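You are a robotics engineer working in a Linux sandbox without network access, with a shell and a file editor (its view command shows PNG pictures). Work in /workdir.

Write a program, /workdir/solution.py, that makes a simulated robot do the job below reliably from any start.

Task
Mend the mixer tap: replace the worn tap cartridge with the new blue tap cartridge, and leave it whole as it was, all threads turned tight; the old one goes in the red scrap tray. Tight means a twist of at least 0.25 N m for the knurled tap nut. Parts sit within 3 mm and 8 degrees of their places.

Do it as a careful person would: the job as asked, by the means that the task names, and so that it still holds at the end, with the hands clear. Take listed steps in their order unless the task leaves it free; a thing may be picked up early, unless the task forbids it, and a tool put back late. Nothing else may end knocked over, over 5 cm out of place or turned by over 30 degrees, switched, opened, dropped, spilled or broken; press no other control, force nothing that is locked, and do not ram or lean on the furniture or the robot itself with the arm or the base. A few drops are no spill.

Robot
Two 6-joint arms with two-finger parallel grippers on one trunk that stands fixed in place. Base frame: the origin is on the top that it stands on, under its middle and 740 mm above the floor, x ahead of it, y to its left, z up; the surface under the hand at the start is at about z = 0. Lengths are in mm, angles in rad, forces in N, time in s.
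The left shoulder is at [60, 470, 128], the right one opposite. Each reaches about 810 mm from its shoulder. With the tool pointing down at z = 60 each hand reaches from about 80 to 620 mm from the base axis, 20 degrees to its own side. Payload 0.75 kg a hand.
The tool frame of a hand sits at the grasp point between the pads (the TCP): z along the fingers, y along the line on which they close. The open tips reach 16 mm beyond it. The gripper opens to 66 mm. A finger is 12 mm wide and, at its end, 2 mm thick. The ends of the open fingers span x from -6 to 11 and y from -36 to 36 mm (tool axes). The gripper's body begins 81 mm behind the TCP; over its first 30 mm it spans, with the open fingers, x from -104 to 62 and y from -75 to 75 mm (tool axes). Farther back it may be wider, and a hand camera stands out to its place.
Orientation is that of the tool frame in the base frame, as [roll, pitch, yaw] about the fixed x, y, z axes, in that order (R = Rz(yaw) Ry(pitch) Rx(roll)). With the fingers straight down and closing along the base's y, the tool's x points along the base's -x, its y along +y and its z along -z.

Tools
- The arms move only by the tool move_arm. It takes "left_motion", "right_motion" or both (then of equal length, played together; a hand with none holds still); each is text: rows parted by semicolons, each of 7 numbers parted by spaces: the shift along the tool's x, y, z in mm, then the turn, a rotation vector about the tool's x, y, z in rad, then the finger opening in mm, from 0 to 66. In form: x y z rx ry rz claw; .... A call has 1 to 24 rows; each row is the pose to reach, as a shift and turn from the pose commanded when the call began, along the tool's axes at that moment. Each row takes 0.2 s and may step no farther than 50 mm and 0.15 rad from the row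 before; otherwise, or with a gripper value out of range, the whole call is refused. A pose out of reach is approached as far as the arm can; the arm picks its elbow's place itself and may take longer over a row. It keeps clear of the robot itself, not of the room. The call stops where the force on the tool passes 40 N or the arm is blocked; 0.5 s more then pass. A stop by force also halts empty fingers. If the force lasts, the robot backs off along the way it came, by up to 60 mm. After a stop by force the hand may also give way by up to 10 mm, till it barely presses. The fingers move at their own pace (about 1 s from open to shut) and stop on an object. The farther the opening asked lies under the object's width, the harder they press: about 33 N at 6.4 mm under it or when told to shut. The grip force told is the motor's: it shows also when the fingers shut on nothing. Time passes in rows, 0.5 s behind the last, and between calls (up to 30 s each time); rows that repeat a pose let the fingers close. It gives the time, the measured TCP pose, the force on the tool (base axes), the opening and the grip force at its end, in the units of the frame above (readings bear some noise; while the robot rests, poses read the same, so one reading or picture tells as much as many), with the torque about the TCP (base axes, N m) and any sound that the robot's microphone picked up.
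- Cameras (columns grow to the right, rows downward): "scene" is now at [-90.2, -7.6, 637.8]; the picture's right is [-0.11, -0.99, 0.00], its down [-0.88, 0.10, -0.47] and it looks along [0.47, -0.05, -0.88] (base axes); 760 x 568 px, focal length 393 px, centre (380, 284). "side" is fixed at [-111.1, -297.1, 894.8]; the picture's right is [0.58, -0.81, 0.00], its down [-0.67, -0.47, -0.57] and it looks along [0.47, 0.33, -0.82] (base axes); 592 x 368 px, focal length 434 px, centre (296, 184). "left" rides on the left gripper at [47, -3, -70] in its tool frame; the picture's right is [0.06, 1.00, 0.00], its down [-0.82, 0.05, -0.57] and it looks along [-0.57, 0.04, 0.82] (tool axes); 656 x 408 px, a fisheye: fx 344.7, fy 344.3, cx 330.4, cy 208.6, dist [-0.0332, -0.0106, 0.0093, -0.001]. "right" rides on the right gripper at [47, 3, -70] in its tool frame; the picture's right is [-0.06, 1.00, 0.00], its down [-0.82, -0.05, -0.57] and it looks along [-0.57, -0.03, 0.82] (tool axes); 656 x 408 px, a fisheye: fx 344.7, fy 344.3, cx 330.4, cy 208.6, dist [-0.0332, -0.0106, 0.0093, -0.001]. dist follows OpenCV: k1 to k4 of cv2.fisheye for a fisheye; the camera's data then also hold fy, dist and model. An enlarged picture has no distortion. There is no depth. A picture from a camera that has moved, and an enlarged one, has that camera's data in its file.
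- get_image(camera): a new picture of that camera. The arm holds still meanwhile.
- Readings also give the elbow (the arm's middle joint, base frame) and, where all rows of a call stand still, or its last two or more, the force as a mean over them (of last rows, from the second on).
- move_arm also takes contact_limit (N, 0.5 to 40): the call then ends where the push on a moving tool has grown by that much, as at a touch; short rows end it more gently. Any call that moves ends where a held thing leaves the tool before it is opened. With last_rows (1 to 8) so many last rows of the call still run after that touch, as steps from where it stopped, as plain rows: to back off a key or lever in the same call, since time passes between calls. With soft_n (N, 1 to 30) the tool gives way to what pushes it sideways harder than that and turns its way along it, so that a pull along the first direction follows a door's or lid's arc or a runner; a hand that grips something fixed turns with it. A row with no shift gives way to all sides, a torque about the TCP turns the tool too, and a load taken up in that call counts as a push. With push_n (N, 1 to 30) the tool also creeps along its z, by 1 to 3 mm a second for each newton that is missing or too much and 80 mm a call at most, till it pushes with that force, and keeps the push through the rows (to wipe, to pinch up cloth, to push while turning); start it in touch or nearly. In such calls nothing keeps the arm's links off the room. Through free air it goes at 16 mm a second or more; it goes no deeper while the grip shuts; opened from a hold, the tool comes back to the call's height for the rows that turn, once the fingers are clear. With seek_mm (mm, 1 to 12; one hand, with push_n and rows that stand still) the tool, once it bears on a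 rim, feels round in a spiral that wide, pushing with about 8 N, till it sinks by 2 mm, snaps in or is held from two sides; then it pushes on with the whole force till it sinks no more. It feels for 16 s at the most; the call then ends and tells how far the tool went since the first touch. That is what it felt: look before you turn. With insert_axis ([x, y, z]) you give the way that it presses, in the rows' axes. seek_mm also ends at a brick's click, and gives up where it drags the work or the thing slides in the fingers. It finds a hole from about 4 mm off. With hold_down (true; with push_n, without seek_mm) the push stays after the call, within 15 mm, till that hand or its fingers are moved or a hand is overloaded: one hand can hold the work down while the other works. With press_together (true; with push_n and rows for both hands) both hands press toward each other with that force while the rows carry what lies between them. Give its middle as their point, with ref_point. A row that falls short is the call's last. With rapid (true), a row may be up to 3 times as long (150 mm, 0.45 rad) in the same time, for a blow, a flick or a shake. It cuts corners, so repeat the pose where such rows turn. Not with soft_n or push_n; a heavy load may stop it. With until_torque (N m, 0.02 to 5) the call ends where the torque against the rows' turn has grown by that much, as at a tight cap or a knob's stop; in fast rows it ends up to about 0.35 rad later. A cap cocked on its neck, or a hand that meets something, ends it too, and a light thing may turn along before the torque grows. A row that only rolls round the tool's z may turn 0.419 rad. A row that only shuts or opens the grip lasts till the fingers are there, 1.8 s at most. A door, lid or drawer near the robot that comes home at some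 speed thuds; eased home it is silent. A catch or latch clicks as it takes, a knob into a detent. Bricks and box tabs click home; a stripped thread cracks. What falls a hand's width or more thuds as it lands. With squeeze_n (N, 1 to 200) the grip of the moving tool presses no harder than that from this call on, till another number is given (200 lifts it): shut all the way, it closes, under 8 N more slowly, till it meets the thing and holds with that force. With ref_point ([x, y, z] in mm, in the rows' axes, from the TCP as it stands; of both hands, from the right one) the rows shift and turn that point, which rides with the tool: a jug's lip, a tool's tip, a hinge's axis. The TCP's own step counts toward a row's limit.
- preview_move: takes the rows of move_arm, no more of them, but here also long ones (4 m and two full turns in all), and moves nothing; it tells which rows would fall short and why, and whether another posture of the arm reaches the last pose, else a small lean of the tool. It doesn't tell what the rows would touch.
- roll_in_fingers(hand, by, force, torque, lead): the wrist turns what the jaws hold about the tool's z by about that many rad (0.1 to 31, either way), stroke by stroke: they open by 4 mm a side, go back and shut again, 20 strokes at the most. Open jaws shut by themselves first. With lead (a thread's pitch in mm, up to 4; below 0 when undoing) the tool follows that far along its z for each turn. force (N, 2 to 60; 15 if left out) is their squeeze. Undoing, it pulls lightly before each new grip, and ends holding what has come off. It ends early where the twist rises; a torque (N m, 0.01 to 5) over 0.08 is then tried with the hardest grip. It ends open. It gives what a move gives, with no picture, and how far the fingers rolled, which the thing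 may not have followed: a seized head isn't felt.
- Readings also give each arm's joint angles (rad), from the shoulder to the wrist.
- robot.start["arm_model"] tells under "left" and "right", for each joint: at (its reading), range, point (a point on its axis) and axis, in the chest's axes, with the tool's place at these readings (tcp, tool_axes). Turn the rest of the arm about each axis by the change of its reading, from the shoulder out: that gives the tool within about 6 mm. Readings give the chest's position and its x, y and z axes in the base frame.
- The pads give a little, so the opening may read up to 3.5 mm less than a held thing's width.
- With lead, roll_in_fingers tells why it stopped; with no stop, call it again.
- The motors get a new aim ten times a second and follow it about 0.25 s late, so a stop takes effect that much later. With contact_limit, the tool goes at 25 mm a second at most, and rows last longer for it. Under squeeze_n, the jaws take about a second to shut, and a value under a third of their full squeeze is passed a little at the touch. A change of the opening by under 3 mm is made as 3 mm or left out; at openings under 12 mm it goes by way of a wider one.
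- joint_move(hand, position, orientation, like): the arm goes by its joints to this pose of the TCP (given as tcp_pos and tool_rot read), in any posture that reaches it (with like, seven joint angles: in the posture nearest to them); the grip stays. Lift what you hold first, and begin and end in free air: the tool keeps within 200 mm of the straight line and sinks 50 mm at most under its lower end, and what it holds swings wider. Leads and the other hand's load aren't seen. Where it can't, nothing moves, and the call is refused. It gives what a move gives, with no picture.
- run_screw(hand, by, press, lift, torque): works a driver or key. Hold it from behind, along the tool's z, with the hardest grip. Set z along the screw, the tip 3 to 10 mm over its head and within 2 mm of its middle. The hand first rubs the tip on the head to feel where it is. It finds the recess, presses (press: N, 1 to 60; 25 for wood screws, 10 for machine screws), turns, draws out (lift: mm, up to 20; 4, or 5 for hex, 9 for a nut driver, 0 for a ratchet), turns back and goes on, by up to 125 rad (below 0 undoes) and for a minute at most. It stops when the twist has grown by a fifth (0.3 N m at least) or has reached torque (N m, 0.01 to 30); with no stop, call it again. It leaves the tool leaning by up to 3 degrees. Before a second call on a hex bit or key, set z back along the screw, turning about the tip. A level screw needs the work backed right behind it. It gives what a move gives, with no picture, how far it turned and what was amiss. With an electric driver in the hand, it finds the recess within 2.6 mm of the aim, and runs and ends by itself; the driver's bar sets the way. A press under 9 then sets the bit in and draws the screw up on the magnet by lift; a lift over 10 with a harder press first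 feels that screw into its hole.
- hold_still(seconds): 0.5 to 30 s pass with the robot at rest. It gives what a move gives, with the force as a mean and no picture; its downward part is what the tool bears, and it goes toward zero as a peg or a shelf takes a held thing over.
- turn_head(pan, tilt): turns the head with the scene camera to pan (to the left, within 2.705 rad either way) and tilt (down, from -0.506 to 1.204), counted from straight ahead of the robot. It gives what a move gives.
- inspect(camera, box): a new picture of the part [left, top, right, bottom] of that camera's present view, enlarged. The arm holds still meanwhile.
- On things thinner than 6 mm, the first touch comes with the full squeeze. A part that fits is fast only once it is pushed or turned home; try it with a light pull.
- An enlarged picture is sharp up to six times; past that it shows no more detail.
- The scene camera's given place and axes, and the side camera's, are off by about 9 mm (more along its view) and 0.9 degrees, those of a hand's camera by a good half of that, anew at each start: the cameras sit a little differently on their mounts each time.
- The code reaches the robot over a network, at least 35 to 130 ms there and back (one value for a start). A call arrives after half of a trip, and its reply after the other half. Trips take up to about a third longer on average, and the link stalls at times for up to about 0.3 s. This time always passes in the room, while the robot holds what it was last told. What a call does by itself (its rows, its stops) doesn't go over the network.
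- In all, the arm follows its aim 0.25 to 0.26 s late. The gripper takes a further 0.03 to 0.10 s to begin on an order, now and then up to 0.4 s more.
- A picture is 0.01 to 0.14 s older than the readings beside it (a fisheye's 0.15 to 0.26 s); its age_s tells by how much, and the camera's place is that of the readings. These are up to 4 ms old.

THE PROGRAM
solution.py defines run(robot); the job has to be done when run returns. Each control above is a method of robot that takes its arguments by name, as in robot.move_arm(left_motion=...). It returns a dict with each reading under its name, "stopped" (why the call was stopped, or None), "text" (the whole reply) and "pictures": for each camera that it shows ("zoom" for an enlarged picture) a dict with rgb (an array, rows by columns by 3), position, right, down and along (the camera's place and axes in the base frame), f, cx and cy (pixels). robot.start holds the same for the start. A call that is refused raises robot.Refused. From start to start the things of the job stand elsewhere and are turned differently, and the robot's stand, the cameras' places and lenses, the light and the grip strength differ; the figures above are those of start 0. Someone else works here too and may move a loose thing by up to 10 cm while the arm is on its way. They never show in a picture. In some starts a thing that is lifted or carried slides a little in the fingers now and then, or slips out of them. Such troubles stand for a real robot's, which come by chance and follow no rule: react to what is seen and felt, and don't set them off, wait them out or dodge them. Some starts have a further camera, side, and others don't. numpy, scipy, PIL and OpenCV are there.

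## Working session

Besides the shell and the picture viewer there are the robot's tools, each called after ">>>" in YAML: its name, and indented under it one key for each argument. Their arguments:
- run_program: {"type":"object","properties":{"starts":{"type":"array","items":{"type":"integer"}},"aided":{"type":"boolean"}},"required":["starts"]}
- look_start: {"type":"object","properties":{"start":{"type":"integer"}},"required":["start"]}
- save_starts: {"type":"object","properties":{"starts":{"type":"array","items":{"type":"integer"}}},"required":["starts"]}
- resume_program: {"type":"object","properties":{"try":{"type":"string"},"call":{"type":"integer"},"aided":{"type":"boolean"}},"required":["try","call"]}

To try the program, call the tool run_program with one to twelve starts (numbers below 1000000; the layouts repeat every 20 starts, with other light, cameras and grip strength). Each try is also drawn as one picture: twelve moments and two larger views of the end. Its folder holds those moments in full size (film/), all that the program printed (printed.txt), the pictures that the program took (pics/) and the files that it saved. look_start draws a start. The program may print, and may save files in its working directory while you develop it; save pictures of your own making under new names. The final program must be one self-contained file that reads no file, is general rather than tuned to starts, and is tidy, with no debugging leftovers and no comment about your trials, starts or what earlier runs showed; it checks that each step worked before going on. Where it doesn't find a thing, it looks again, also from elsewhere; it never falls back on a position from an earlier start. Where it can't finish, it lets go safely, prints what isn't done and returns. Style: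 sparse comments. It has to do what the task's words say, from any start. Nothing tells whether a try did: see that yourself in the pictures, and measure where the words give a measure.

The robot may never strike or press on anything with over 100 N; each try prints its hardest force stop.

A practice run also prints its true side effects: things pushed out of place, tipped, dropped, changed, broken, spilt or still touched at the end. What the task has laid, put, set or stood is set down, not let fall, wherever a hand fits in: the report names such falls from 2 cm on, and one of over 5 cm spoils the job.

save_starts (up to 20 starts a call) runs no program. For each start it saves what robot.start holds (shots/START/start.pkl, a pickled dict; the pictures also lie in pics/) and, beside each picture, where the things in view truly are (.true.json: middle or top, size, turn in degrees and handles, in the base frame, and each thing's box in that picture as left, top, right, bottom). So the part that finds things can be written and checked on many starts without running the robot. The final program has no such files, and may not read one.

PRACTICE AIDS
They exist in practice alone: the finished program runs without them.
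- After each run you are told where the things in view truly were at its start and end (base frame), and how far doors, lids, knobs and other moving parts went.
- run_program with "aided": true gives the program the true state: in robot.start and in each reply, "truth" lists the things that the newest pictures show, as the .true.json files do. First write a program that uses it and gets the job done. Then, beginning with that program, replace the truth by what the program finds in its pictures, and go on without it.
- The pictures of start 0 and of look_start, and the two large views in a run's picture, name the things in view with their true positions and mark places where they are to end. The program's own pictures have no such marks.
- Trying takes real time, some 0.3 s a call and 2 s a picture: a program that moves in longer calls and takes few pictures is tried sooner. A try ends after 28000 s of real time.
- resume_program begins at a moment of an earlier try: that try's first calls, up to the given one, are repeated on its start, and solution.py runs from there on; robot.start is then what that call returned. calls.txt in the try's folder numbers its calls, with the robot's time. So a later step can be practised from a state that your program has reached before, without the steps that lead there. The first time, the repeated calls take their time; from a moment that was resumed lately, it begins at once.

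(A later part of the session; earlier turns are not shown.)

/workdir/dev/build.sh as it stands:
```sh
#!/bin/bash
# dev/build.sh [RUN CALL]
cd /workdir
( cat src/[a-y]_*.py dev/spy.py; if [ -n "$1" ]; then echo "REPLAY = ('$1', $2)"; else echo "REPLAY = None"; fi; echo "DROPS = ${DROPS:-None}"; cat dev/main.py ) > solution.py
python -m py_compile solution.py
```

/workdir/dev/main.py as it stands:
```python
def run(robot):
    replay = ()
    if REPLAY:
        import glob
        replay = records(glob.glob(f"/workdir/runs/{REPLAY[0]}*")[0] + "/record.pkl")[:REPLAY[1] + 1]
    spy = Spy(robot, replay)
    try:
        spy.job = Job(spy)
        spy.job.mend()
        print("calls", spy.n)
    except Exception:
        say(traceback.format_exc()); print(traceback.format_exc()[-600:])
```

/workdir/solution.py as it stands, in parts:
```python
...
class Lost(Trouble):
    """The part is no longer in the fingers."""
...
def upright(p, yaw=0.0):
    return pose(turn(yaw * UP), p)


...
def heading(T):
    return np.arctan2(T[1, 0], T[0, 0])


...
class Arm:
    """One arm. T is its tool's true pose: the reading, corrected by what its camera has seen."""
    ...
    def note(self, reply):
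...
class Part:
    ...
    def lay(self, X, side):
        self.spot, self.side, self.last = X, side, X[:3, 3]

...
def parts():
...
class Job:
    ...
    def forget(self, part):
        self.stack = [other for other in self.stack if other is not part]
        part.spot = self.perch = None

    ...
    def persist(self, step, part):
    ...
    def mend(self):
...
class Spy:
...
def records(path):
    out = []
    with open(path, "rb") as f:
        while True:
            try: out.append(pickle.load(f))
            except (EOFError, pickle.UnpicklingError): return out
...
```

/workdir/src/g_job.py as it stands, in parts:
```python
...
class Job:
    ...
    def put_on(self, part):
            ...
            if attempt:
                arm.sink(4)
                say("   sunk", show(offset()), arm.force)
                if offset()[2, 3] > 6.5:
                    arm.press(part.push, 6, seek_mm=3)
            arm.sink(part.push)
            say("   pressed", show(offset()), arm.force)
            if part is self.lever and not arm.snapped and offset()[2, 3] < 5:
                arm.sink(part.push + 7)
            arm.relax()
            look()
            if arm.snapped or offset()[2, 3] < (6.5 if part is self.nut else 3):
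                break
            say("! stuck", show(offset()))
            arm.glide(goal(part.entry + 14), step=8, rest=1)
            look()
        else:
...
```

```bash
cd /workdir; cat dev/x17.py; python dev/x17.py 043 | tail -30; grep -h -A9 "fast lever" runs/043_start11[4-7]/log.txt | grep "#" | cut -c1-170
```

```text
# jumps of the hand when the fingers open
import re,glob,sys,numpy as np
for d in sorted(sum([glob.glob('/workdir/runs/'+a+'*') for a in sys.argv[1:]],[])):
    prev={}; out=[]; step=''
    for l in open(d+'/log.txt'):
        if re.match(r'(TAKE|PUT|SCRAP)',l): step=l.strip().replace(' cartridge','')
        m=re.search(r'#(\d+) t=\S+ (\w) +\d+ \[([^\]]*)\].*p=\[([^\]]*)\] w=(\S+) .*F=\[([^\]]*)\]',l)
        if not m: continue
        row=np.array(m[3].split(),float); p=np.array(m[4].split(','),float); w=float(m[5]); F=np.array(m[6].split(','),float)
        if m[2] in prev and not row[:6].any() and w>prev[m[2]][1]+3:
            j=p-prev[m[2]][0]
            if np.linalg.norm(j)>7: out.append(f"{step}#{m[1]} {j.round()} F{prev[m[2]][2].round()}")
        prev[m[2]]=(p,w,F)
    if out: print(d[-8:],'; '.join(out))
start115 PUT ON lever#472 [ -1.   2. -10.] F[-2. -2. 20.]
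start117 PUT ON lever#456 [ -3.   1. -13.] F[ 2.  3. 19.]
start120 PUT ON lever#490 [  0.   1. -12.] F[-1. -2. 20.]
start121 PUT ON lever#462 [ -0.   1. -11.] F[ 0.  1. 19.]
start123 PUT ON lever#517 [ -2.   3. -11.] F[-2. -2. 17.]
start124 TAKE OFF nut#167 [-1.  7.  0.] F[3. 0. 8.]; PUT ON lever#481 [ -2.  -0. -13.] F[-0.  0. 18.]
start125 PUT ON lever#505 [-0.  1. -9.] F[-1. -2. 21.]
  #523 t=630.5 r 2 [ 0.  0.  0.  0.  0.  0. 66.]  p=[348.5, -150.7, 185.1] w=65.9 g=0.0 F=[-0.9, 0.4, -1.1] T=[0.07, -0.07, 0.01] 
  #524 t=631.5 r 2 [-0.09 -0.01  0.2   0.    0.   -0.   66.  ]  p=[349.8, -149.5, 174.2] w=65.9 g=0.2 F=[1.2, 1.4, 2.5] T=[-0.05, 0.12, 0.03] 
  #525 t=633.6 r 8 [  0.64   2.08 -50.44   0.02   0.01   0.01  66.  ]  p=[345.0, -151.5, 218.1] w=65.9 g=0.1 F=[-4.0, -4.8, -3.2] T=[0.15, -0.07, 0.01] 
  #526 t=634.6 r 2 [-2.15  1.18 -6.46 -0.01  0.03  0.01 66.  ]  p=[346.0, -150.3, 225.8] w=65.9 g=0.0 F=[-5.6, -4.5, -3.7] T=[0.06, -0.14, 0.0] 
  #527 pic {'camera': 'right', 'box': [110, 0, 550, 240]}
  #528 t=638.6 r 13 [  69.37 -257.67  -83.69   -0.     -0.02    0.02   66.  ]  p=[280.8, -410.2, 298.7] w=65.9 g=0.2 F=[3.7, 0.9, 2.4] T=[-0.01, -0.13, -0.02] 
  #472 t=553.6 r 2 [ 0.  0.  0.  0.  0.  0. 66.]  p=[197.0, -90.8, 172.0] w=66.0 g=0.0 F=[0.0, 1.0, 1.5] T=[0.19, -0.01, 0.05] 
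  #473 t=554.6 r 2 [ -2.    -1.79 -10.18  -0.01  -0.     0.    66.  ]  p=[197.7, -96.0, 171.9] w=66.0 g=0.0 F=[-0.6, 2.1, -2.9] T=[0.13, -0.1, 0.02] 
  #474 t=556.7 r 8 [ -4.1    4.76 -49.81   0.     0.     0.    66.  ]  p=[198.9, -93.1, 220.9] w=66.0 g=0.1 F=[0.4, -1.7, -2.6] T=[0.13, -0.1, 0.03] 
  #475 t=557.7 r 2 [ 2.22  0.8  -0.97  0.01  0.02  0.01 66.  ]  p=[195.9, -93.3, 226.8] w=66.0 g=0.1 F=[-1.8, -5.0, -2.8] T=[0.09, -0.12, 0.02] 
  #476 pic {'camera': 'right', 'box': [110, 0, 550, 240]}
  #477 t=561.6 r 14 [ -82.17 -319.65  -76.32    0.04    0.01    0.     66.  ]  p=[291.1, -411.0, 295.1] w=66.0 g=0.1 F=[-0.6, -0.4, -4.0] T=[0.06, -0.14, 0.02] 
  #447 t=552.6 r 2 [ 0.  0.  0.  0.  0.  0. 66.]  p=[254.1, -54.5, 184.2] w=66.1 g=0.0 F=[-1.7, -3.3, -1.8] T=[0.09, -0.13, -0.01] 
  #448 t=553.6 r 2 [-0.51  0.49 -0.18 -0.   -0.    0.   66.  ]  p=[254.3, -53.8, 172.6] w=66.1 g=0.1 F=[0.0, 0.3, 2.7] T=[-0.08, 0.12, 0.02] 
  #449 t=555.8 r 8 [ -0.94  -0.51 -51.18   0.    -0.02  -0.    66.  ]  p=[254.7, -54.1, 219.1] w=66.1 g=0.0 F=[-2.7, -5.8, -1.6] T=[0.11, 0.02, 0.0] 
  #450 t=556.8 r 2 [ 2.68  0.63 -5.03 -0.02  0.05 -0.01 66.  ]  p=[250.8, -53.3, 225.0] w=66.1 g=0.1 F=[-2.9, -7.5, -3.2] T=[0.11, -0.11, -0.01] 
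  #451 pic {'camera': 'right', 'box': [110, 0, 550, 240]}
  #452 t=561.5 r 16 [ -21.47 -353.71  -72.65   -0.02    0.01   -0.01   66.  ]  p=[283.7, -405.2, 294.8] w=66.1 g=0.0 F=[3.0, 0.8, 0.3] T=[-0.01, -0.13, -0.04] 
  #456 t=556.5 r 2 [ 0.  0.  0.  0.  0.  0. 66.]  p=[253.4, -52.1, 174.6] w=66.0 g=0.0 F=[-0.3, -0.1, 0.7] T=[0.16, -0.01, 0.0] 
  #457 t=557.6 r 3 [ -4.42  -0.65 -12.47  -0.02  -0.01   0.01  66.  ]  p=[257.1, -55.1, 180.3] w=66.0 g=0.1 F=[-1.8, -4.0, -1.5] T=[0.08, -0.1, 0.02] 
  #458 t=559.6 r 7 [ -2.23   2.36 -45.86   0.02  -0.01  -0.01  66.  ]  p=[255.9, -55.0, 229.1] w=66.0 g=0.1 F=[-3.3, -7.6, -3.3] T=[0.15, -0.01, 0.04] 
  #459 t=560.6 r 2 [ 2.29  2.65  0.01  0.01  0.06 -0.01 66.  ]  p=[253.9, -51.9, 229.6] w=66.0 g=0.0 F=[-2.8, -6.9, -3.7] T=[0.09, -0.07, 0.01] 
  #460 pic {'camera': 'right', 'box': [110, 0, 550, 240]}
  #461 t=565.1 r 16 [ -29.1  -361.23  -64.91    0.01    0.03   -0.01   66.  ]  p=[283.8, -410.5, 297.6] w=66.0 g=0.0 F=[2.8, 1.0, -0.4] T=[-0.03, -0.13, -0.01] 
```

```bash
cd /workdir; sed -i 's/arm.sink(part.push + 7)/arm.press(part.push + 7, 6)/' src/g_job.py; dev/build.sh 043_start123 515; sed -n 506,550p src/g_job.py
```

```text
    def put_on(self, part):
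        arm = self.right
        goal = lambda height: self.tap @ shift(z=part.seat + height) @ inv(self.hold)
        offset = lambda: inv(self.tap @ shift(z=part.seat)) @ arm.T @ self.hold
        look = lambda: self.in_hand(arm, self.sight())
        clear = self.top + 14 - part.seat
        self.travel(arm, goal(clear + 10))
        look()
        arm.descend(goal(clear), 2)
        for attempt in range(6):
            if offset()[2, 3] > max(part.entry + 25, clear - 8):
                arm.descend(goal(clear - 11), 1.2)
            arm.descend(goal(part.entry + 7), 1)
            look()
            arm.descend(goal(part.entry + 3), 0.6)
            say("   lined up", show(offset()))
            if attempt:
                arm.sink(4)
                say("   sunk", show(offset()), arm.force)
                if offset()[2, 3] > 6.5:
                    arm.press(part.push, 6, seek_mm=3)
            arm.sink(part.push)
            say("   pressed", show(offset()), arm.force)
            if part is self.lever and not arm.snapped and offset()[2, 3] < 5:
                arm.press(part.push + 7, 6)
            arm.relax()
            look()
            if arm.snapped or offset()[2, 3] < (6.5 if part is self.nut else 3):
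                break
            say("! stuck", show(offset()))
            arm.glide(goal(part.entry + 14), step=8, rest=1)
            look()
        else:
            raise Trouble(f"the {part.name} does not go on")
        home = arm.q[5]
        fast = self.tighten() if part is self.nut else arm.snapped or part is not self.lever
        say("   fast" if fast else "! NOT FAST", part.name)
        self.stack.append(part)
        self.let_go(arm, 66, 0)
        if part is self.nut:
            arm.roll(home - arm.q[5])
        arm.glide(shift(z=self.top + 35 - goal(0)[2, 3]) @ goal(0), step=12, rest=1)
        X = self.on_tap(part)
        if not fast or X is not None and (X[2, 3] > part.seat + 3.5 or X[2, 2] < 0.992):
            raise Lost(f"the {part.name} is not home")
```

>>> resume_program:
  try: "043_start123"
  call: 515
  aided: true

```text
start 123: the program ran to its end; ended at 665 s after 9 calls; force stops 0; side effects: none; picture: runs/045_start123/film.png
truly, at the start (base frame, mm): blue tap cartridge middle [104.0, -254.0, 40.0], turned -64.0 degrees; chrome dome middle [250.0, -50.0, 131.0], turned -90.0 degrees; mixer lever middle [216.0, -50.0, 178.0], turned -90.0 degrees; red scrap tray top [220.0, 280.0, 4.0], turned -90.0 degrees; mixer tap leaflet middle [471.0, -128.0, 133.0], turned -103.0 degrees; red scrap tray middle [220.0, 280.0, 13.0], turned -90.0 degrees
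truly, at the end (base frame, mm): chrome dome middle [250.0, -49.0, 131.0], turned -90.0 degrees; mixer lever middle [216.0, -50.0, 178.0], turned -90.0 degrees; worn tap cartridge middle [210.0, 296.0, 44.0], turned -91.0 degrees; red scrap tray top [220.0, 280.0, 4.0], turned -90.0 degrees; red scrap tray middle [220.0, 280.0, 13.0], turned -90.0 degrees; mixer tap leaflet middle [471.0, -128.0, 133.0], turned -103.0 degrees
The tap is mended and the worn cartridge is in the tray.
calls 524
```

```bash
cd /workdir; tail -15 runs/045_start123/log.txt | cut -c1-220; grep -n -E "RECOVER|DROP|SEATED|TAKE|PUT" runs/039_start108/log.txt | cut -c1-170 | head -20
```

```text
   pressed [0.8 -0.4 -0.3 | -0.5 -1.8 0.4] [-1.5 -1.7 17.4]
  #516 t=648.6 r 6 [ 0.  0.  0.  0.  0.  0. 20.] {'push_n': 25, 'insert_axis': array([ 0.1 , -0.06,  0.99])} p=[245.8, -40.7, 182.9] w=31.3 g=30.4 F=[-2.9, -6.6, 26.3] T=[-0.52, 0.24, 0.0] heard: snap
  #517 t=649.8 r 3 [ 0.  0.  6.  0.  0.  0. 20.] {'contact_limit': 0.5} p=[246.2, -40.8, 178.3] w=31.2 g=29.6 F=[-0.8, -1.7, -8.6] T=[0.24, -0.21, 0.03] stopped in row 3 (right hand): the force on the tool changed by as 
  #518 pic {'camera': 'right', 'box': [110, 0, 550, 240]}
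   sight jump [ 0.21 -0.54  0.19]
   in hand lever [-0.6 -0.3 5.9 | 3.5 0.3 -0.2] 0.43 at [1.4 -1.6 165.9 | 0.7 -1.9 -0.4] TRUE c=-34 0 178 foot=167 yaw=0 tilt=0 [0.42, 0.43, 0.37]
   fast lever
  #519 t=652.5 r 2 [ 0.  0.  0.  0.  0.  0. 66.]  p=[245.7, -40.8, 178.7] w=66.0 g=0.1 F=[0.3, 0.0, 0.0] T=[0.01, -0.04, -0.01] 
  #520 t=653.5 r 2 [-0.47 -0.02  0.46  0.   -0.   -0.   66.  ]  p=[246.1, -41.0, 178.8] w=66.0 g=0.1 F=[-0.1, 0.0, -0.1] T=[0.1, 0.03, 0.01] 
  #521 t=655.4 r 7 [ -3.27   5.26 -45.14   0.03  -0.01  -0.    66.  ]  p=[245.0, -39.8, 228.0] w=66.0 g=0.1 F=[-2.5, -6.8, -3.5] T=[0.15, 0.01, 0.05] 
  #522 t=656.4 r 2 [ 2.3   0.15  0.57  0.02  0.06  0.   66.  ]  p=[242.3, -39.0, 226.9] w=66.0 g=0.1 F=[-1.9, -7.1, -3.8] T=[0.13, -0.08, 0.01] 
  #523 pic {'camera': 'right', 'box': [110, 0, 550, 240]}
   sight jump [-0.36  0.56 -0.54]
   SEATED lever [0.9 -1.0 1.4 | -1.0 0.0 -0.1] 0.69 TRUE c=-34 0 178 foot=167 yaw=0 tilt=0
  #524 t=664.5 r 16 [ -54.53 -373.29  -83.4     0.06    0.     -0.01   66.  ]  p=[282.7, -416.7, 300.0] w=66.0 g=0.1 F=[3.4, 1.2, 0.1] T=[0.04, -0.11, 0.01] 
36:TAKE OFF lever
70:TAKE OFF dome
86:! DROP dome [6.4 -3.3 242.2 | -0.1 0.0 178.9] -0.26
88:! RECOVER dome the dome slipped out of the fingers [2.5 0.2 238.4 | 14.2 -0.4 179.8]
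95:   SEATED dome [0.8 -0.1 -2.9 | 1.1 0.5 -0.0] 0.39 TRUE c=17 0 164 foot=124 yaw=-1 tilt=30
131:! RECOVER dome the dome is out of reach [27.8 -354.7 295.1 | -0.3 0.8 179.8]
138:   SEATED dome [2.4 -0.4 37.1 | 28.5 -0.6 0.0] 0.77 TRUE c=17 0 164 foot=124 yaw=-1 tilt=30
139:! RECOVER dome the right arm does not reach far enough [1.5 -0.6 256.1 | -0.2 -0.7 -179.8]
146:   SEATED dome [0.7 -0.0 1.0 | 1.0 0.4 -0.0] 0.35 TRUE c=17 0 164 foot=124 yaw=-1 tilt=30
182:! RECOVER dome the dome is out of reach [27.7 -353.9 296.0 | -0.4 0.8 179.5]
189:   SEATED dome [2.4 -0.4 37.1 | 28.5 -0.6 0.0] 0.79 TRUE c=17 0 164 foot=124 yaw=-1 tilt=30
190:! RECOVER dome the right arm does not reach far enough [2.1 -0.3 253.0 | -0.3 -0.7 -180.0]
197:   SEATED dome [2.5 -0.3 37.3 | 28.5 -0.6 0.0] 0.75 TRUE c=17 0 164 foot=124 yaw=-1 tilt=30
198:! RECOVER dome the right arm does not reach far enough [2.2 2.3 248.9 | -0.2 -1.1 179.9]
205:   SEATED dome [0.6 0.0 0.8 | -0.7 0.4 0.0] 0.35 TRUE c=17 0 164 foot=124 yaw=-1 tilt=30
```

```bash
cd /workdir; sed -n 84,100p runs/039_start108/log.txt | cut -c1-200; sed -n 126,142p runs/039_start108/log.txt | cut -c1-200
```

```text
  #69 t=87.5 r 2 [ 0.  0.  0.  0.  0.  0. 45.]  p=[258.8, -54.0, 146.7] w=54.4 g=30.8 F=[-2.9, -3.6, 0.0] T=[0.22, -0.12, 0.01] 
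  #70 t=89.5 r 7 [ -2.    -1.45 -29.89   0.    -0.     0.01  45.  ]  p=[259.4, -54.6, 167.5] w=54.4 g=30.2 F=[-0.3, -0.9, -5.1] T=[0.17, -0.15, -0.03] 
! DROP dome [6.4 -3.3 242.2 | -0.1 0.0 178.9] -0.26
  #71 t=94.3 r 19 [ -3.04  -3.31 -73.47  -0.01  -0.27   0.02  45.  ]  p=[259.6, -52.2, 240.5] w=45.4 g=0.0 F=[2.0, 8.2, 2.1] T=[-0.12, -0.03, -0.03] 
! RECOVER dome the dome slipped out of the fingers [2.5 0.2 238.4 | 14.2 -0.4 179.8]
  #72 t=95.5 r 2 [ 0.  0.  0.  0.  0.  0. 66.]  p=[259.3, -52.1, 240.6] w=65.9 g=0.1 F=[0.9, 4.6, 1.5] T=[0.0, -0.08, 0.03] 
  #73 t=96.5 r 2 [-0.28 -0.15  0.2   0.   -0.    0.   66.  ]  p=[259.8, -52.4, 240.9] w=65.9 g=0.0 F=[0.7, 6.5, 1.6] T=[-0.05, 0.09, -0.01] 
  #74 t=97.3 r 1 [ -3.46  -0.74 -10.92   0.     0.     0.    66.  ]  p=[259.3, -53.5, 250.5] w=65.9 g=0.0 F=[0.1, -0.7, -3.5] T=[0.15, -0.02, 0.05] 
  #75 t=98.7 r 4 [ 3.53  0.49  2.31 -0.01  0.26 -0.   66.  ]  p=[255.8, -55.1, 257.0] w=65.9 g=0.2 F=[-3.0, -6.9, -4.6] T=[0.15, -0.11, 0.0] 
  #76 pic {'camera': 'right', 'box': [110, 0, 550, 240]}
   sight jump [ 0.52  0.   -1.68]
   SEATED dome [0.8 -0.1 -2.9 | 1.1 0.5 -0.0] 0.39 TRUE c=17 0 164 foot=124 yaw=-1 tilt=30
  #77 t=104.8 r 15 [ -10.59 -362.02  -30.76    0.05    0.07    0.     66.  ]  p=[290.5, -413.1, 298.8] w=65.9 g=0.0 F=[3.9, 2.0, 2.5] T=[0.03, -0.18, 0.02] 
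  #78 t=105.8 r turn_head  {'pan': -0.25, 'tilt': 1.1} p=[290.3, -413.2, 298.7] w=65.9 g=0.1 F=[4.2, 1.4, 1.2] T=[0.0, -0.16, 0.01] 
  #79 t=106.9 r hold_still  {'seconds': 0.5} p=[290.3, -413.6, 298.7] w=65.9 g=0.0 F=[3.3, 2.2, 1.5] T=[0.04, -0.19, -0.01] 
  #80 pic {'camera': 'scene'}
  #81 pic {'camera': 'scene', 'box': [375, 234, 490, 320]}
  #98 t=143.9 r 12 [ -71.62 -252.82  -18.45    0.      0.06    0.01   66.  ]  p=[290.2, -411.9, 295.4] w=65.9 g=0.1 F=[-0.7, 0.3, -3.3] T=[0.04, -0.16, 0.0] 
search dome [ 103.96 -371.19   20.  ] 0.04 0.18 0.68 0.17 [84.0 -376.8 0.0 | 0.0 0.0 -44.8] TRUE c=268 -53 164 foot=124 yaw=-1 tilt=30
  #99 t=147.3 r turn_head  {'pan': -0.25, 'tilt': 1.1} p=[290.4, -411.9, 295.9] w=65.9 g=0.0 F=[-1.1, -0.2, -2.8] T=[-0.02, -0.15, -0.03] 
  #100 t=148.4 r hold_still  {'seconds': 0.5} p=[290.4, -411.9, 296.0] w=65.9 g=0.2 F=[-0.6, -0.6, -2.1] T=[0.02, -0.13, 0.01] 
  #101 pic {'camera': 'scene'}
! RECOVER dome the dome is out of reach [27.8 -354.7 295.1 | -0.3 0.8 179.8]
  #102 t=150.1 r 2 [ 0.  0.  0.  0.  0.  0. 66.]  p=[290.4, -411.9, 296.3] w=65.9 g=0.0 F=[-0.1, 0.0, -1.7] T=[0.05, -0.1, 0.0] 
  #103 t=151.1 r 2 [ 0.21  0.06  0.91  0.    0.    0.   66.  ]  p=[290.5, -411.9, 296.3] w=65.9 g=0.0 F=[0.6, 0.9, -0.1] T=[-0.06, 0.03, -0.02] 
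  #104 t=151.8 r 1 [ 0.06 -0.51 -9.99 -0.    0.    0.   66.  ]  p=[288.9, -412.4, 305.3] w=65.9 g=0.1 F=[-3.1, -1.2, -3.6] T=[0.07, -0.15, -0.02] 
  #105 t=155.5 r 15 [  8.14 363.1   26.1   -0.01  -0.06  -0.    66.  ]  p=[258.1, -53.7, 256.7] w=65.9 g=0.1 F=[-4.0, -8.2, -4.4] T=[0.16, -0.04, 0.05] 
  #106 pic {'camera': 'right', 'box': [110, 0, 550, 240]}
   sight jump [-0.28  0.04  0.08]
   SEATED dome [2.4 -0.4 37.1 | 28.5 -0.6 0.0] 0.77 TRUE c=17 0 164 foot=124 yaw=-1 tilt=30
! RECOVER dome the right arm does not reach far enough [1.5 -0.6 256.1 | -0.2 -0.7 -179.8]
  #107 t=162.1 r 2 [ 0.  0.  0.  0.  0.  0. 66.]  p=[258.2, -53.3, 256.9] w=65.9 g=0.2 F=[-2.9, -5.7, -2.3] T=[0.15, -0.01, 0.03] 
  #108 t=163.1 r 2 [ 0.14 -0.38  0.23  0.    0.   -0.   66.  ]  p=[258.2, -53.2, 256.9] w=65.9 g=0.1 F=[-1.0, -4.8, -1.9] T=[0.15, 0.0, 0.03] 
  #109 t=163.9 r 1 [-0.36 -0.53 -9.99 -0.    0.    0.   66.  ]  p=[258.3, -53.6, 265.8] w=65.9 g=0.0 F=[-4.0, -7.2, -5.2] T=[0.18, -0.04, 0.02] 
```

```bash
cd /workdir; dev/build.sh 039_start108 76
```

```text
(no output)
```

>>> resume_program:
  try: "039_start108"
  call: 76
  aided: true

```text
start 108: the program ran to its end; ended at 99 s after 0 calls; force stops 0; side effects: none; picture: runs/046_start108/film.png
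truly, at the start (base frame, mm): blue tap cartridge middle [232.0, -306.0, 40.0], turned -105.0 degrees; chrome dome middle [250.0, -50.0, 131.0], turned -90.0 degrees; mixer lever middle [216.0, -50.0, 178.0], turned -90.0 degrees; red scrap tray top [220.0, 280.0, 4.0], turned -90.0 degrees; mixer tap leaflet middle [511.0, -173.0, 133.0], turned -95.0 degrees; red scrap tray middle [220.0, 280.0, 13.0], turned -90.0 degrees
truly, at the end (base frame, mm): blue tap cartridge middle [232.0, -306.0, 40.0], turned -105.0 degrees; knurled tap nut middle [250.0, -50.0, 130.0], turned -90.0 degrees; chrome dome middle [267.0, -50.0, 164.0], turned -91.0 degrees; mixer lever middle [186.0, -217.0, 7.0], turned -89.0 degrees; red scrap tray top [220.0, 280.0, 4.0], turned -90.0 degrees; red scrap tray middle [220.0, 280.0, 13.0], turned -90.0 degrees; mixer tap leaflet middle [511.0, -173.0, 133.0], turned -95.0 degrees
options)
           ~~~~~~~~~^^^^^^^^^^^^^^^^^^^^^^^^^^^^^^^^^^^^^^^^^^^^^^^^^^^^^^^^^^^^^^^^^^^^^^^^^^^^^^^^^^^^^^^
  File "solution.py", line 444, in play
    reply = self.note(self.robot.move_arm(**self.motion(rows), **options))
                      ~~~~~~~~~~~~~~~~~~~^^^^^^^^^^^^^^^^^^^^^^^^^^^^^^^^
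  File "solution.py", line 1648, in call
    if e["name"] != name: raise RuntimeError(f"replay differs at {s.n + 1}: {e['name']} / {name}")
                          ^^^^^^^^^^^^^^^^^^^^^^^^^^^^^^^^^^^^^^^^^^^^^^^^^^^^^^^^^^^^^^^^^^^^^^^^
RuntimeError: replay differs at 60: inspect / move_arm
```

```bash
cd /workdir; grep -v "^  #" runs/046_start108/log.txt | grep -E "RECOVER|DROP|SEATED|TAKE|PUT|SCRAP|in hand dome|Trace|Error" | cut -c1-170 | head -50
```

```text
TAKE OFF lever
Traceback (most recent call last):
RuntimeError: replay differs at 60: inspect / move_arm
```

```bash
cd /workdir; sed -n 52,72p runs/039_start108/log.txt | cut -c1-190; echo; tail -32 runs/046_start108/log.txt | cut -c1-190 | head -24; diff -r dev/src_v13 src | grep -v "^[0-9]" | head -70
```

```text
   sight NO BOARD
   in hand lever [-0.2 0.1 -1.2 | 2.4 -0.1 0.3] 0.53 at [-0.1 -0.5 198.0 | 2.0 -0.6 0.1] TRUE c=-35 -1 208 foot=198 yaw=0 tilt=0 [0.53]
  #45 t=60.5 r 1 [ 0.54  1.01  3.05  0.01 -0.04  0.   20.  ]  p=[258.4, -52.4, 212.0] w=31.0 g=33.1 F=[1.5, 4.2, 1.3] T=[-0.15, 0.08, -0.03] 
  #46 pic {'camera': 'scene'}
   spot [220.0 -220.0 0.0 | 0.0 0.0 0.5] 102.08463276253939
  #47 t=64.0 r 13 [  60.65 -153.93  171.4    -0.01   -0.2    -0.04   20.  ]  p=[227.5, -216.8, 48.7] w=31.0 g=32.8 F=[-0.6, 1.0, 1.2] T=[-0.17, 0.04, -0.12] 
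  #48 pic {'camera': 'right', 'box': [110, 0, 550, 240]}
   in hand lever [-0.8 -0.0 0.6 | -1.4 0.0 0.3] 0.53 at [-33.1 -163.9 30.3 | -15.6 -0.7 -0.6] TRUE c=-66 -165 32 foot=9 yaw=0 tilt=14 [0.53]
  #49 t=65.2 r 1 [ 3.53 -3.39  7.58  0.01  0.08 -0.01 20.  ]  p=[225.9, -224.2, 38.1] w=31.0 g=33.1 F=[-1.2, -4.0, -1.8] T=[0.1, -0.04, 0.08] 
  #50 t=65.9 r 1 [-1.33  3.7   4.59 -0.01  0.   -0.   20.  ]  p=[226.7, -222.1, 33.9] w=31.0 g=32.7 F=[-1.4, -3.4, 0.3] T=[-0.16, -0.01, -0.02] 
  #51 t=66.7 r 1 [-0.92  1.73  4.37 -0.01 -0.01  0.   20.  ]  p=[228.7, -218.5, 30.1] w=31.0 g=33.7 F=[-0.7, -1.3, 0.9] T=[-0.16, 0.07, -0.06] 
  #52 t=67.5 r 1 [ 0.92 -1.7   2.32  0.    0.    0.   20.  ]  p=[229.9, -218.4, 29.1] w=31.0 g=32.9 F=[-0.5, 0.9, 1.3] T=[-0.16, -0.03, 0.01] 
  #53 t=68.3 r 1 [ 1.9  -1.76  2.08  0.01  0.   -0.   20.  ]  p=[229.9, -219.1, 27.7] w=31.0 g=33.2 F=[0.0, -0.6, 0.4] T=[-0.02, -0.05, 0.0] 
  #54 t=69.9 r 5 [ 0.  0.  0.  0.  0.  0. 20.] {'push_n': 4, 'insert_axis': array([0.24, 0.08, 0.97])} p=[229.6, -219.5, 21.0] w=31.0 g=32.5 F=[-2.3, -0.6, 11.4] T=[-0.33, 0.23, -0.08] 
  #55 t=71.5 r 5 [ 0.  0.  0.  0.  0.  0. 20.] {'push_n': 4, 'insert_axis': array([0.24, 0.08, 0.97])} p=[229.7, -219.4, 21.0] w=31.0 g=33.2 F=[0.1, -0.2, 2.8] T=[-0.01, -0.01, 0.0] 
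   down [221.3 -219.1 0.3 | -0.1 -0.1 0.6] TRUE c=187 -220 7 foot=-11 yaw=1 tilt=9
  #56 t=72.7 r 2 [ 0.  0.  0.  0.  0.  0. 47.]  p=[229.7, -219.6, 20.9] w=47.0 g=0.0 F=[0.2, 0.6, 1.0] T=[-0.05, -0.03, 0.04] 
  #57 t=74.7 r 7 [ -3.2   -2.35 -42.7    0.    -0.01   0.01  47.  ]  p=[222.4, -225.2, 56.5] w=47.0 g=0.1 F=[0.0, 1.2, -4.4] T=[0.18, -0.04, 0.02] 
TAKE OFF dome
  #58 t=78.1 r 14 [ -90.79  153.01 -151.55   -0.01    0.16    0.04   66.  ]  p=[256.7, -54.1, 218.3] w=65.9 g=0.0 F=[-3.4, -5.8, -2.5] T=[-0.09, -0.02, 0.0] 
  #59 t=79.1 r 1 [-2.35  0.32  7.25  0.    0.01  0.   66.  ]  p=[260.5, -52.6, 214.8] w=65.9 g=0.0 F=[0.3, 0.7, 1.9] T=[-0.16, 0.0, -0.02] 

  #54 t=69.9 r 1 [ 2.67 -0.09 -0.8   0.01 -0.07  0.01 20.  ]  p=[229.6, -219.5, 21.0] w=31.0 g=32.5 F=[-2.3, -0.6, 11.4] T=[-0.33, 0.23, -0.08] 
  #55 t=71.5 r 1 [  0.88  -0.43 -12.76   0.01  -0.07   0.01  20.  ]  p=[229.7, -219.4, 21.0] w=31.0 g=33.2 F=[0.1, -0.2, 2.8] T=[-0.01, -0.01, 0.0] 
  #56 t=72.7 r 1 [ 1.05 -0.36 -8.77  0.01 -0.07  0.01 20.  ]  p=[229.7, -219.6, 20.9] w=47.0 g=0.0 F=[0.2, 0.6, 1.0] T=[-0.05, -0.03, 0.04] 
  #57 t=74.7 r 5 [ 0.  0.  0.  0.  0.  0. 20.] {'push_n': 4, 'insert_axis': array([0.24, 0.08, 0.97])} p=[222.4, -225.2, 56.5] w=47.0 g=0.1 F=[0.0, 1.2, -4.4] T=[0.18, -0.04, 0.02] 
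  #58 t=78.1 r 5 [ 0.  0.  0.  0.  0.  0. 20.] {'push_n': 4, 'insert_axis': array([0.24, 0.1 , 0.97])} p=[256.7, -54.1, 218.3] w=65.9 g=0.0 F=[-3.4, -5.8, -2.5] T=[-0.09, -0.02, 0.0] 
  #59 t=79.1 r 5 [ 0.  0.  0.  0.  0.  0. 20.] {'push_n': 4, 'insert_axis': array([0.06, 0.05, 1.  ])} p=[260.5, -52.6, 214.8] w=65.9 g=0.0 F=[0.3, 0.7, 1.9] T=[-0.16, 0.0, -0.02] 
Traceback (most recent call last):
  File "solution.py", line 1685, in run
    spy.job.mend()
    ~~~~~~~~~~~~^^
  File "solution.py", line 1581, in mend
    self.persist(*steps[0][1:])
    ~~~~~~~~~~~~^^^^^^^^^^^^^^^
  File "solution.py", line 1548, in persist
    return step(part)
  File "solution.py", line 1498, in strip
    self.set_down(self.right, self.free_spot(part, 0, (self.right,)))
    ~~~~~~~~~~~~~^^^^^^^^^^^^^^^^^^^^^^^^^^^^^^^^^^^^^^^^^^^^^^^^^^^^
  File "solution.py", line 1304, in set_down
    arm.press(4, 5)
    ~~~~~~~~~^^^^^^
  File "solution.py", line 525, in press
    return self.play([self.row(np.eye(4))] * rows, push_n=force, insert_axis=unit(way).tolist(), **options)
           ~~~~~~~~~^^^^^^^^^^^^^^^^^^^^^^^^^^^^^^^^^^^^^^^^^^^^^^^^^^^^^^^^^^^^^^^^^^^^^^^^^^^^^^^^^^^^^^^
diff -r dev/src_v13/c_arm.py src/c_arm.py
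>     def sink(self, force):
>         """Presses down until the tool goes no deeper."""
>         for _ in range(6):
>             before = self.T
>             self.press(force, 6)
>             if gap(self.T, before)[2] < 1.5:
>                 break
> 
>     def relax(self):
>         """A stop at a touch ends a sideways strain, which would fling the hand aside when it lets go."""
>         if norm(self.force[:2]) > 7:
>             self.play([self.row(shift(z=z)) for z in (2, 4, 6)], contact_limit=0.5)
> 
diff -r dev/src_v13/g_job.py src/g_job.py
<         self.right, self.left = Arm(robot, "right"), Arm(robot, "left")
---
>         self.arms = self.right, self.left = Arm(robot, "right"), Arm(robot, "left")
<                 likely = before is not None or place[0] > 0 and norm(place) > 90 and look_up(self.leaflet, place) > 0
---
>                 on_robot = norm(place) < 90 or any(norm((place - arm.shoulder)[:2]) < 150 for arm in self.arms)
>                 likely = before is not None or place[0] > 0 and not on_robot and look_up(self.leaflet, place) > 0
<         feet = [(pose(p=arm.shoulder * [1, 1, 0]), *box) for arm in (self.right, self.left) for box in FOOT]
---
>         feet = [(pose(p=arm.shoulder * [1, 1, 0]), *box) for arm in self.arms for box in FOOT]
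<         grasp = (seated if self.perch is None else self.perch) @ part.grasp
---
>         spot = seated if self.perch is None else self.perch
>         grasps = [spot @ part.grasp @ pitch(lean) for lean in (0, 0.25, -0.25, 0.5, -0.5)]
>         grasp = next((T for T in grasps if arm.posture(T @ shift(z=-60)) is not None), grasps[0])
<         elif not self.grip(arm, part, part.grasp):
---
>         elif not self.grip(arm, part, inv(spot) @ grasp):
<                 arm.press(part.push, 6, seek_mm=3)
<             for _ in range(6):
<                 before = arm.T
<                 arm.press(part.push, 6)
<                 say("   pressed", show(offset()), arm.force)
<                 if gap(arm.T, before)[2] < 1.5:
<                     break
---
>                 arm.sink(4)
>                 say("   sunk", show(offset()), arm.force)
>                 if offset()[2, 3] > 6.5:
>                     arm.press(part.push, 6, seek_mm=3)
>             arm.sink(part.push)
>             say("   pressed", show(offset()), arm.force)
>             if part is self.lever and not arm.snapped and offset()[2, 3] < 5:
>                 arm.press(part.push + 7, 6)
>             arm.relax()
<             self.set_down(self.right, self.free_spot(part, 0, (self.right, self.left)))
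---
>             self.set_down(self.right, self.free_spot(part, 0, self.arms))
<         for arm in (self.right, self.left):
---
>         for arm in self.arms:
```

```bash
cd /workdir; diff <(grep -v "^  #" runs/039_start108/log.txt | head -24 | cut -c1-150) <(grep -v "^  #" runs/046_start108/log.txt | head -24| cut -c1-150); diff <(grep "^  #" runs/039_start108/log.txt | head -56 | cut -c1-100) <(grep "^  #" runs/046_start108/log.txt | head -56| cut -c1-100) | head -20
```

```text
11,24c11,24
<    in hand lever [-0.8 -0.0 0.6 | -1.4 0.0 0.3] 0.53 at [-33.1 -163.9 30.3 | -15.6 -0.7 -0.6] TRUE c=-66 -165 32 foot=9 yaw=0 tilt=14 [0.53]
<    down [221.3 -219.1 0.3 | -0.1 -0.1 0.6] TRUE c=187 -220 7 foot=-11 yaw=1 tilt=9
< TAKE OFF dome
<    sight jump [ 0.83  0.19 -0.37]
<    sight jump [ 0.11 -0.13  0.47]
< ! DROP dome [6.4 -3.3 242.2 | -0.1 0.0 178.9] -0.26
< ! RECOVER dome the dome slipped out of the fingers [2.5 0.2 238.4 | 14.2 -0.4 179.8]
<    sight jump [ 0.52  0.   -1.68]
<    SEATED dome [0.8 -0.1 -2.9 | 1.1 0.5 -0.0] 0.39 TRUE c=17 0 164 foot=124 yaw=-1 tilt=30
< search dome [ 201.8  -190.43   20.  ] 0.02 0.01 0.04 0.02 [186.3 -185.2 0.0 | 0.0 0.0 -67.5] TRUE c=268 -53 164 foot=124 yaw=-1 tilt=30
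< search dome [432.55 -88.09  20.  ] 0.02 0.04 0.07 0.05 [445.3 -59.8 0.0 | 0.0 0.0 -91.8] TRUE c=268 -53 164 foot=124 yaw=-1 tilt=30
< search dome [ 199.36 -245.94   20.  ] 0.02 0.03 0.07 0.03 [181.5 -259.0 0.0 | 0.0 0.0 82.9] TRUE c=268 -53 164 foot=124 yaw=-1 tilt=30
< search dome [ 199.15 -188.51   20.  ] 0.02 0.03 0.06 0.05 [172.8 -184.2 0.0 | 0.0 0.0 -71.3] TRUE c=268 -53 164 foot=124 yaw=-1 tilt=30
< search dome [432.98 -86.97  20.  ] 0.02 0.04 0.09 0.04 [393.3 -52.1 0.0 | 0.0 0.0 -68.5] TRUE c=268 -53 164 foot=124 yaw=-1 tilt=30
---
>    in hand lever [-0.0 0.4 -1.6 | 2.3 -0.3 0.7] 0.54 at [-31.8 -163.4 28.4 | -12.0 -1.0 -0.1] TRUE c=-66 -165 32 foot=9 yaw=0 tilt=14 [0.54]
> Traceback (most recent call last):
>   File "solution.py", line 1685, in run
>     spy.job.mend()
>     ~~~~~~~~~~~~^^
>   File "solution.py", line 1581, in mend
>     self.persist(*steps[0][1:])
>     ~~~~~~~~~~~~^^^^^^^^^^^^^^^
>   File "solution.py", line 1548, in persist
>     return step(part)
>   File "solution.py", line 1498, in strip
>     self.set_down(self.right, self.free_spot(part, 0, (self.right,)))
>     ~~~~~~~~~~~~~^^^^^^^^^^^^^^^^^^^^^^^^^^^^^^^^^^^^^^^^^^^^^^^^^^^^
>   File "solution.py", line 1304, in set_down
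49,56c49,56
<   #49 t=65.2 r 1 [ 3.53 -3.39  7.58  0.01  0.08 -0.01 20.  ]  p=[225.9, -224.2, 38.1] w=31.0 g=33.1 
<   #50 t=65.9 r 1 [-1.33  3.7   4.59 -0.01  0.   -0.   20.  ]  p=[226.7, -222.1, 33.9] w=31.0 g=32.7 
<   #51 t=66.7 r 1 [-0.92  1.73  4.37 -0.01 -0.01  0.   20.  ]  p=[228.7, -218.5, 30.1] w=31.0 g=33.7 
<   #52 t=67.5 r 1 [ 0.92 -1.7   2.32  0.    0.    0.   20.  ]  p=[229.9, -218.4, 29.1] w=31.0 g=32.9 
<   #53 t=68.3 r 1 [ 1.9  -1.76  2.08  0.01  0.   -0.   20.  ]  p=[229.9, -219.1, 27.7] w=31.0 g=33.2 
<   #54 t=69.9 r 5 [ 0.  0.  0.  0.  0.  0. 20.] {'push_n': 4, 'insert_axis': array([0.24, 0.08, 0.97]
<   #55 t=71.5 r 5 [ 0.  0.  0.  0.  0.  0. 20.] {'push_n': 4, 'insert_axis': array([0.24, 0.08, 0.97]
<   #56 t=72.7 r 2 [ 0.  0.  0.  0.  0.  0. 47.]  p=[229.7, -219.6, 20.9] w=47.0 g=0.0 F=[0.2, 0.6, 1.
---
>   #49 t=65.2 r 1 [ 5.33 -2.35  4.37  0.02  0.01 -0.   20.  ]  p=[225.9, -224.2, 38.1] w=31.0 g=33.1 
>   #50 t=65.9 r 1 [ 0.25  4.61  1.53 -0.   -0.06  0.01 20.  ]  p=[226.7, -222.1, 33.9] w=31.0 g=32.7 
>   #51 t=66.7 r 1 [ 0.44  2.6   1.34 -0.   -0.07  0.01 20.  ]  p=[228.7, -218.5, 30.1] w=31.0 g=33.7 
>   #52 t=67.5 r 1 [ 2.14 -0.77  0.31  0.01 -0.07  0.01 20.  ]  p=[229.9, -218.4, 29.1] w=31.0 g=32.9 
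>   #53 t=68.3 r 1 [ 3.04 -0.87 -0.78  0.01 -0.06  0.01 20.  ]  p=[229.9, -219.1, 27.7] w=31.0 g=33.2 
>   #54 t=69.9 r 1 [ 2.67 -0.09 -0.8   0.01 -0.07  0.01 20.  ]  p=[229.6, -219.5, 21.0] w=31.0 g=32.5 
>   #55 t=71.5 r 1 [  0.88  -0.43 -12.76   0.01  -0.07   0.01  20.  ]  p=[229.7, -219.4, 21.0] w=31.0 
>   #56 t=72.7 r 1 [ 1.05 -0.36 -8.77  0.01 -0.07  0.01 20.  ]  p=[229.7, -219.6, 20.9] w=47.0 g=0.0 F
```

```bash
cd /workdir; cat dev/spy.py
```

```text
# ---- development only
import pickle, json, time, traceback, sys
np.set_printoptions(precision=2, suppress=True, linewidth=250)
_LOGF = None
def say(*a):
    global _LOGF
    if _LOGF is None: _LOGF = open("log.txt", "w")
    print(*a, file=_LOGF, flush=True)
def show(T):
    return "[%.1f %.1f %.1f | %.1f %.1f %.1f]" % (*T[:3, 3], *np.degrees([T[0, 2], T[1, 2], np.arctan2(T[1, 0], T[0, 0])]))
class Spy:
    KEYS = {"lever": "mixer lever", "dome": "chrome dome", "ring": "hot limit ring", "nut": "knurled tap nut", "worn cartridge": "worn tap cartridge", "blue cartridge": "blue tap cartridge"}
    def __init__(s, robot, replay=()):
        s.r, s.start, s.Refused, s.n, s.job, s.replay = robot, robot.start, robot.Refused, 0, None, list(replay)
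        if s.replay: s.start = s.replay.pop(0)
        s.dropped = []
        s.out = open("record.pkl", "wb"); s.keep(dict(s.start))
        s.truth = {t["name"]: t for t in s.start.get("truth") or [] if "centre" in t}
        s.origin = np.array(s.truth["chrome dome"]["centre"]) * [1, 1, 0] if "chrome dome" in s.truth else None
    def keep(s, item):
        pickle.dump(item, s.out); s.out.flush()
    def true(s, part, tap=None):
        t = s.truth.get(s.KEYS[part.name])
        if not t or s.origin is None: return ""
        c = np.array(t["centre"]) - s.origin + (0 if tap is not None or s.job.tap is None else s.job.tap[:3, 3])
        return "TRUE c=%.0f %.0f %.0f foot=%.0f yaw=%.0f tilt=%.0f" % (*c, t["foot_top_z"][0], (t["yaw"] + 270) % 360 - 180, t["tilt"])
    def meddle(s, kw):
        """Deliberate drops, to practise on."""
        side = "left" if "left_motion" in kw else "right"
        a = getattr(s.job, side)
        if not DROPS or not a.load or len(kw) > 1: return kw
        rows = np.array([r.split() for r in kw[side + "_motion"].split(";")], float)
        if len(rows) < 4 or norm(rows[-1, :3]) < 25 or rows[:, 6].max() > a.held - 3: return kw
        rng = np.random.default_rng(int(abs(sum(s.start["right_tcp_pos"])) * 10) + 1000 * s.n + DROPS.get("seed", 0))
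        name = a.load.name
        if s.dropped.count(name) >= 1 or rng.random() > DROPS.get(name.split()[-1], DROPS["all"]): return kw
        s.dropped.append(name)
        k = rng.integers(1, min(len(rows), 14))
        at = a.T @ nudge(rows[k])
        clear = at[2, 3] > 70 and (norm(gap(at, s.job.tap)[:2]) > 30 or at[2, 3] > s.job.top + 60)
        tip = rng.uniform(-0.35, 0.35) * (rng.random() < 0.6) * clear
        out = rows[:k + 1].copy()
        out[:, 4] += np.clip(tip, -0.02 * (1 + np.arange(k + 1)), 0.02 * (1 + np.arange(k + 1)))
        extra = [out[-1] + [0, 0, 0, 0, (tip - (out[-1, 4] - rows[k, 4])) * t, 0, 0] for t in (0.34, 0.67, 1)] if tip else []
        out = np.vstack([out] + extra)
        if not tip: out[-1:, 6] = min(66, a.held + 7)
        hold = np.tile(out[-1], (6, 1)); hold[:3, 6] = min(66, a.held + 7); hold[3:, 6] = a.claw
        say("! DROP", name, show(inv(s.job.tap) @ at), round(tip, 2))
        return a.motion(np.vstack([out, hold]))
    def __getattr__(s, name):
        def call(**kw):
            old = bool(s.replay)
            if old:
                e = s.replay.pop(0); r = e["reply"]
                if e["name"] != name: raise RuntimeError(f"replay differs at {s.n + 1}: {e['name']} / {name}")
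            else:
                if name == "move_arm": kw = s.meddle(kw)
                r = getattr(s.r, name)(**kw)
            s.n += 1
            for t in r.get("truth") or []:
                if "centre" in t: s.truth[t["name"]] = t
            side = "left" if "left_motion" in kw or kw.get("camera") == "left" else "right"
            a = s.job and getattr(s.job, side)
            s.keep(dict(n=s.n, name=name, kw=kw, reply=dict(r), T=a and a.T, mount=a and a.mount, tap=s.job and s.job.tap, hold=s.job and s.job.hold))
            if "right_tcp_pos" in r:
                extra = [l for l in r["text"].split("\n") if not l.startswith(("left_", "right_", "chest", "head", "time", "right joints", "left joints", "stops so"))]
                opts = {k: (np.round(v, 2) if k == "insert_axis" else v) for k, v in kw.items() if not k.endswith("motion")}
                mo = kw.get("right_motion") or kw.get("left_motion") or ""
                last = np.array(mo.split(";")[-1].split(), float) if mo else ""
                g = lambda k: r[f"{side}_{k}"]
                say(f"  #{s.n} t={r['time']} {side[0]} {mo.count(';') + 1 if mo else name} {last} {opts or ''} p={g('tcp_pos')} w={g('grip_width')} g={g('grip_force')} F={g('wrist_force')} T={g('wrist_torque')} {' | '.join(extra)}")
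            else:
                say(f"  #{s.n} pic {kw}")
            return r
        return call
def records(path):
    out = []
    with open(path, "rb") as f:
        while True:
            try: out.append(pickle.load(f))
            except (EOFError, pickle.UnpicklingError): return out
```

```bash
cd /workdir; dev/build.sh 039_start108 47; cat >> solution.py <<'EOF'

class Done(BaseException): pass
def run(robot):
    replay = records("/workdir/runs/039_start108/record.pkl")[:48]
    spy = Spy(robot, replay)
    job = spy.job = Job(spy)
    meddle = spy.meddle
    inner = Arm.picture
    def picture(self, box):
        if not spy.replay: raise Done
        return inner(self, box)
    Arm.picture = picture
    try: job.mend()
    except Done: pass
    Arm.picture = inner
    arm = job.right
    arm.load = None; arm.claw = 66; arm.note(robot.start)
    job.lever.lay(upright([221.3, -219.1, 0], heading(job.tap)), 0)
    dome = job.parts[3]
    job.forget(dome); dome.last = job.tap[:3, 3]
    first = [True]
    def strip(part):
        if first.pop() if first else False:
            arm.held = 54
            raise Lost("test")
        job.strip(part)
    try:
        job.persist(strip, dome)
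        print("ok")
    except Exception:
        print(traceback.format_exc()[-800:])
EOF
```

```text
(no output)
```

>>> resume_program:
  try: "039_start108"
  call: 76
  aided: true

```text
start 108: the program ran to its end; ended at 236 s after 66 calls; force stops 0; side effects: none; picture: runs/047_start108/film.png
truly, at the start (base frame, mm): blue tap cartridge middle [232.0, -306.0, 40.0], turned -105.0 degrees; chrome dome middle [250.0, -50.0, 131.0], turned -90.0 degrees; mixer lever middle [216.0, -50.0, 178.0], turned -90.0 degrees; red scrap tray top [220.0, 280.0, 4.0], turned -90.0 degrees; mixer tap leaflet middle [511.0, -173.0, 133.0], turned -95.0 degrees; red scrap tray middle [220.0, 280.0, 13.0], turned -90.0 degrees
truly, at the end (base frame, mm): blue tap cartridge middle [232.0, -306.0, 40.0], turned -105.0 degrees; knurled tap nut middle [250.0, -50.0, 130.0], turned -90.0 degrees; hot limit ring middle [250.0, -50.0, 148.0], turned -90.0 degrees; chrome dome middle [97.0, -126.0, 31.0], turned -89.0 degrees; mixer lever middle [186.0, -217.0, 7.0], turned -89.0 degrees; worn tap cartridge middle [248.0, -50.0, 140.0], turned -90.0 degrees; red scrap tray top [220.0, 280.0, 4.0], turned -90.0 degrees; red scrap tray middle [220.0, 280.0, 13.0], turned -90.0 degrees; mixer tap leaflet middle [511.0, -173.0, 133.0], turned -95.0 degrees
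ok
```

```bash
cd /workdir; grep -v "^  #" runs/047_start108/log.txt | grep -E "RECOVER|DROP|SEATED|TAKE|PUT|SCRAP|in hand dome|Trace|Error|search dome|down" | cut -c1-190 | head -50
```

```text
TAKE OFF lever
TAKE OFF dome
! RECOVER dome test [-1.5 -1.1 258.6 | 0.5 1.5 -179.8]
   SEATED dome [-0.5 -0.1 -1.0 | 0.5 0.1 -0.0] 0.34 TRUE c=17 0 164 foot=124 yaw=-1 tilt=30
search dome [ 198.98 -190.78   20.  ] 0.02 0.03 0.05 0.05 [187.7 -185.9 0.0 | 0.0 0.0 -70.2] TRUE c=268 -53 164 foot=124 yaw=-1 tilt=30
search dome [432.16 -90.18  20.  ] 0.02 0.03 0.09 0.05 [443.9 -108.9 0.0 | 0.0 0.0 88.7] TRUE c=268 -53 164 foot=124 yaw=-1 tilt=30
search dome [ 199.77 -245.97   20.  ] 0.02 0.02 0.06 0.02 [173.5 -224.8 0.0 | 0.0 0.0 -1.0] TRUE c=268 -53 164 foot=124 yaw=-1 tilt=30
search dome [ 196.38 -188.2    20.  ] 0.02 0.02 0.05 0.03 [179.6 -178.7 0.0 | 0.0 0.0 -58.2] TRUE c=268 -53 164 foot=124 yaw=-1 tilt=30
search dome [433.7  -85.29  20.  ] 0.02 0.03 0.05 0.04 [390.1 -85.5 0.0 | 0.0 0.0 -8.5] TRUE c=268 -53 164 foot=124 yaw=-1 tilt=30
search dome [ 204.83 -243.05   20.  ] 0.02 0.02 0.07 0.03 [151.8 -224.3 0.0 | 0.0 0.0 3.3] TRUE c=268 -53 164 foot=124 yaw=-1 tilt=30
search dome [ 198.86 -191.36   20.  ] 0.02 0.04 0.04 0.03 [176.4 -186.3 0.0 | 0.0 0.0 -65.1] TRUE c=268 -53 164 foot=124 yaw=-1 tilt=30
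search dome [434.64 -56.18  20.  ] 0.02 0.04 0.08 0.04 [445.5 -38.2 0.0 | 0.0 0.0 -89.4] TRUE c=268 -53 164 foot=124 yaw=-1 tilt=30
search dome [ 195.61 -245.39   20.  ] 0.02 0.04 0.06 0.03 [168.5 -214.8 0.0 | 0.0 0.0 -54.3] TRUE c=268 -53 164 foot=124 yaw=-1 tilt=30
search dome [179.66 -62.35  20.  ] 0.04 0.07 0.30 0.11 [186.0 -132.8 18.0 | 0.0 0.0 90.3] TRUE c=268 -53 164 foot=124 yaw=-1 tilt=30
search dome [179.66 -62.35  20.  ] 0.15 0.07 0.16 0.05 [225.0 -51.9 20.4 | -20.2 2.0 171.2] TRUE c=268 -53 164 foot=124 yaw=-1 tilt=30
search dome [186.89 -58.26  20.  ] 0.04 0.12 0.15 0.17 [185.3 -40.1 18.0 | 0.0 0.0 0.5] TRUE c=268 -53 164 foot=124 yaw=-1 tilt=30
search dome [186.89 -58.26  20.  ] 0.15 0.08 0.23 0.08 [145.7 -28.1 0.2 | -15.9 -0.1 5.4] TRUE c=268 -53 164 foot=124 yaw=-1 tilt=30
! RECOVER dome the dome was not found [25.2 -354.8 297.0 | -0.6 0.8 179.8]
   SEATED dome [2.4 -0.3 37.1 | 28.5 -0.6 0.0] 0.79 TRUE c=17 0 164 foot=124 yaw=-1 tilt=30
   in hand dome [-10.9 -0.6 0.8 | 14.4 0.7 0.0] 0.75 at [1.3 1.0 187.1 | 0.6 1.6 -0.4] TRUE c=1 3 221 foot=189 yaw=0 tilt=1 [0.75]
   in hand dome [-10.9 -0.6 0.8 | 14.4 0.7 0.0] 0.67 at [-149.4 -74.2 31.8 | -1.0 -1.5 -0.0] TRUE c=-151 -73 64 foot=33 yaw=1 tilt=2 [0.67]
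   down [100.7 -131.2 -1.5 | -0.5 0.1 0.4] TRUE c=98 -128 31 foot=0 yaw=1 tilt=1
```

```bash
cd /workdir; rm -rf runs/035_* runs/036_* runs/046_* runs/047_*; DROPS='{"all":0.10}' dev/build.sh
```

```text
(no output)
```

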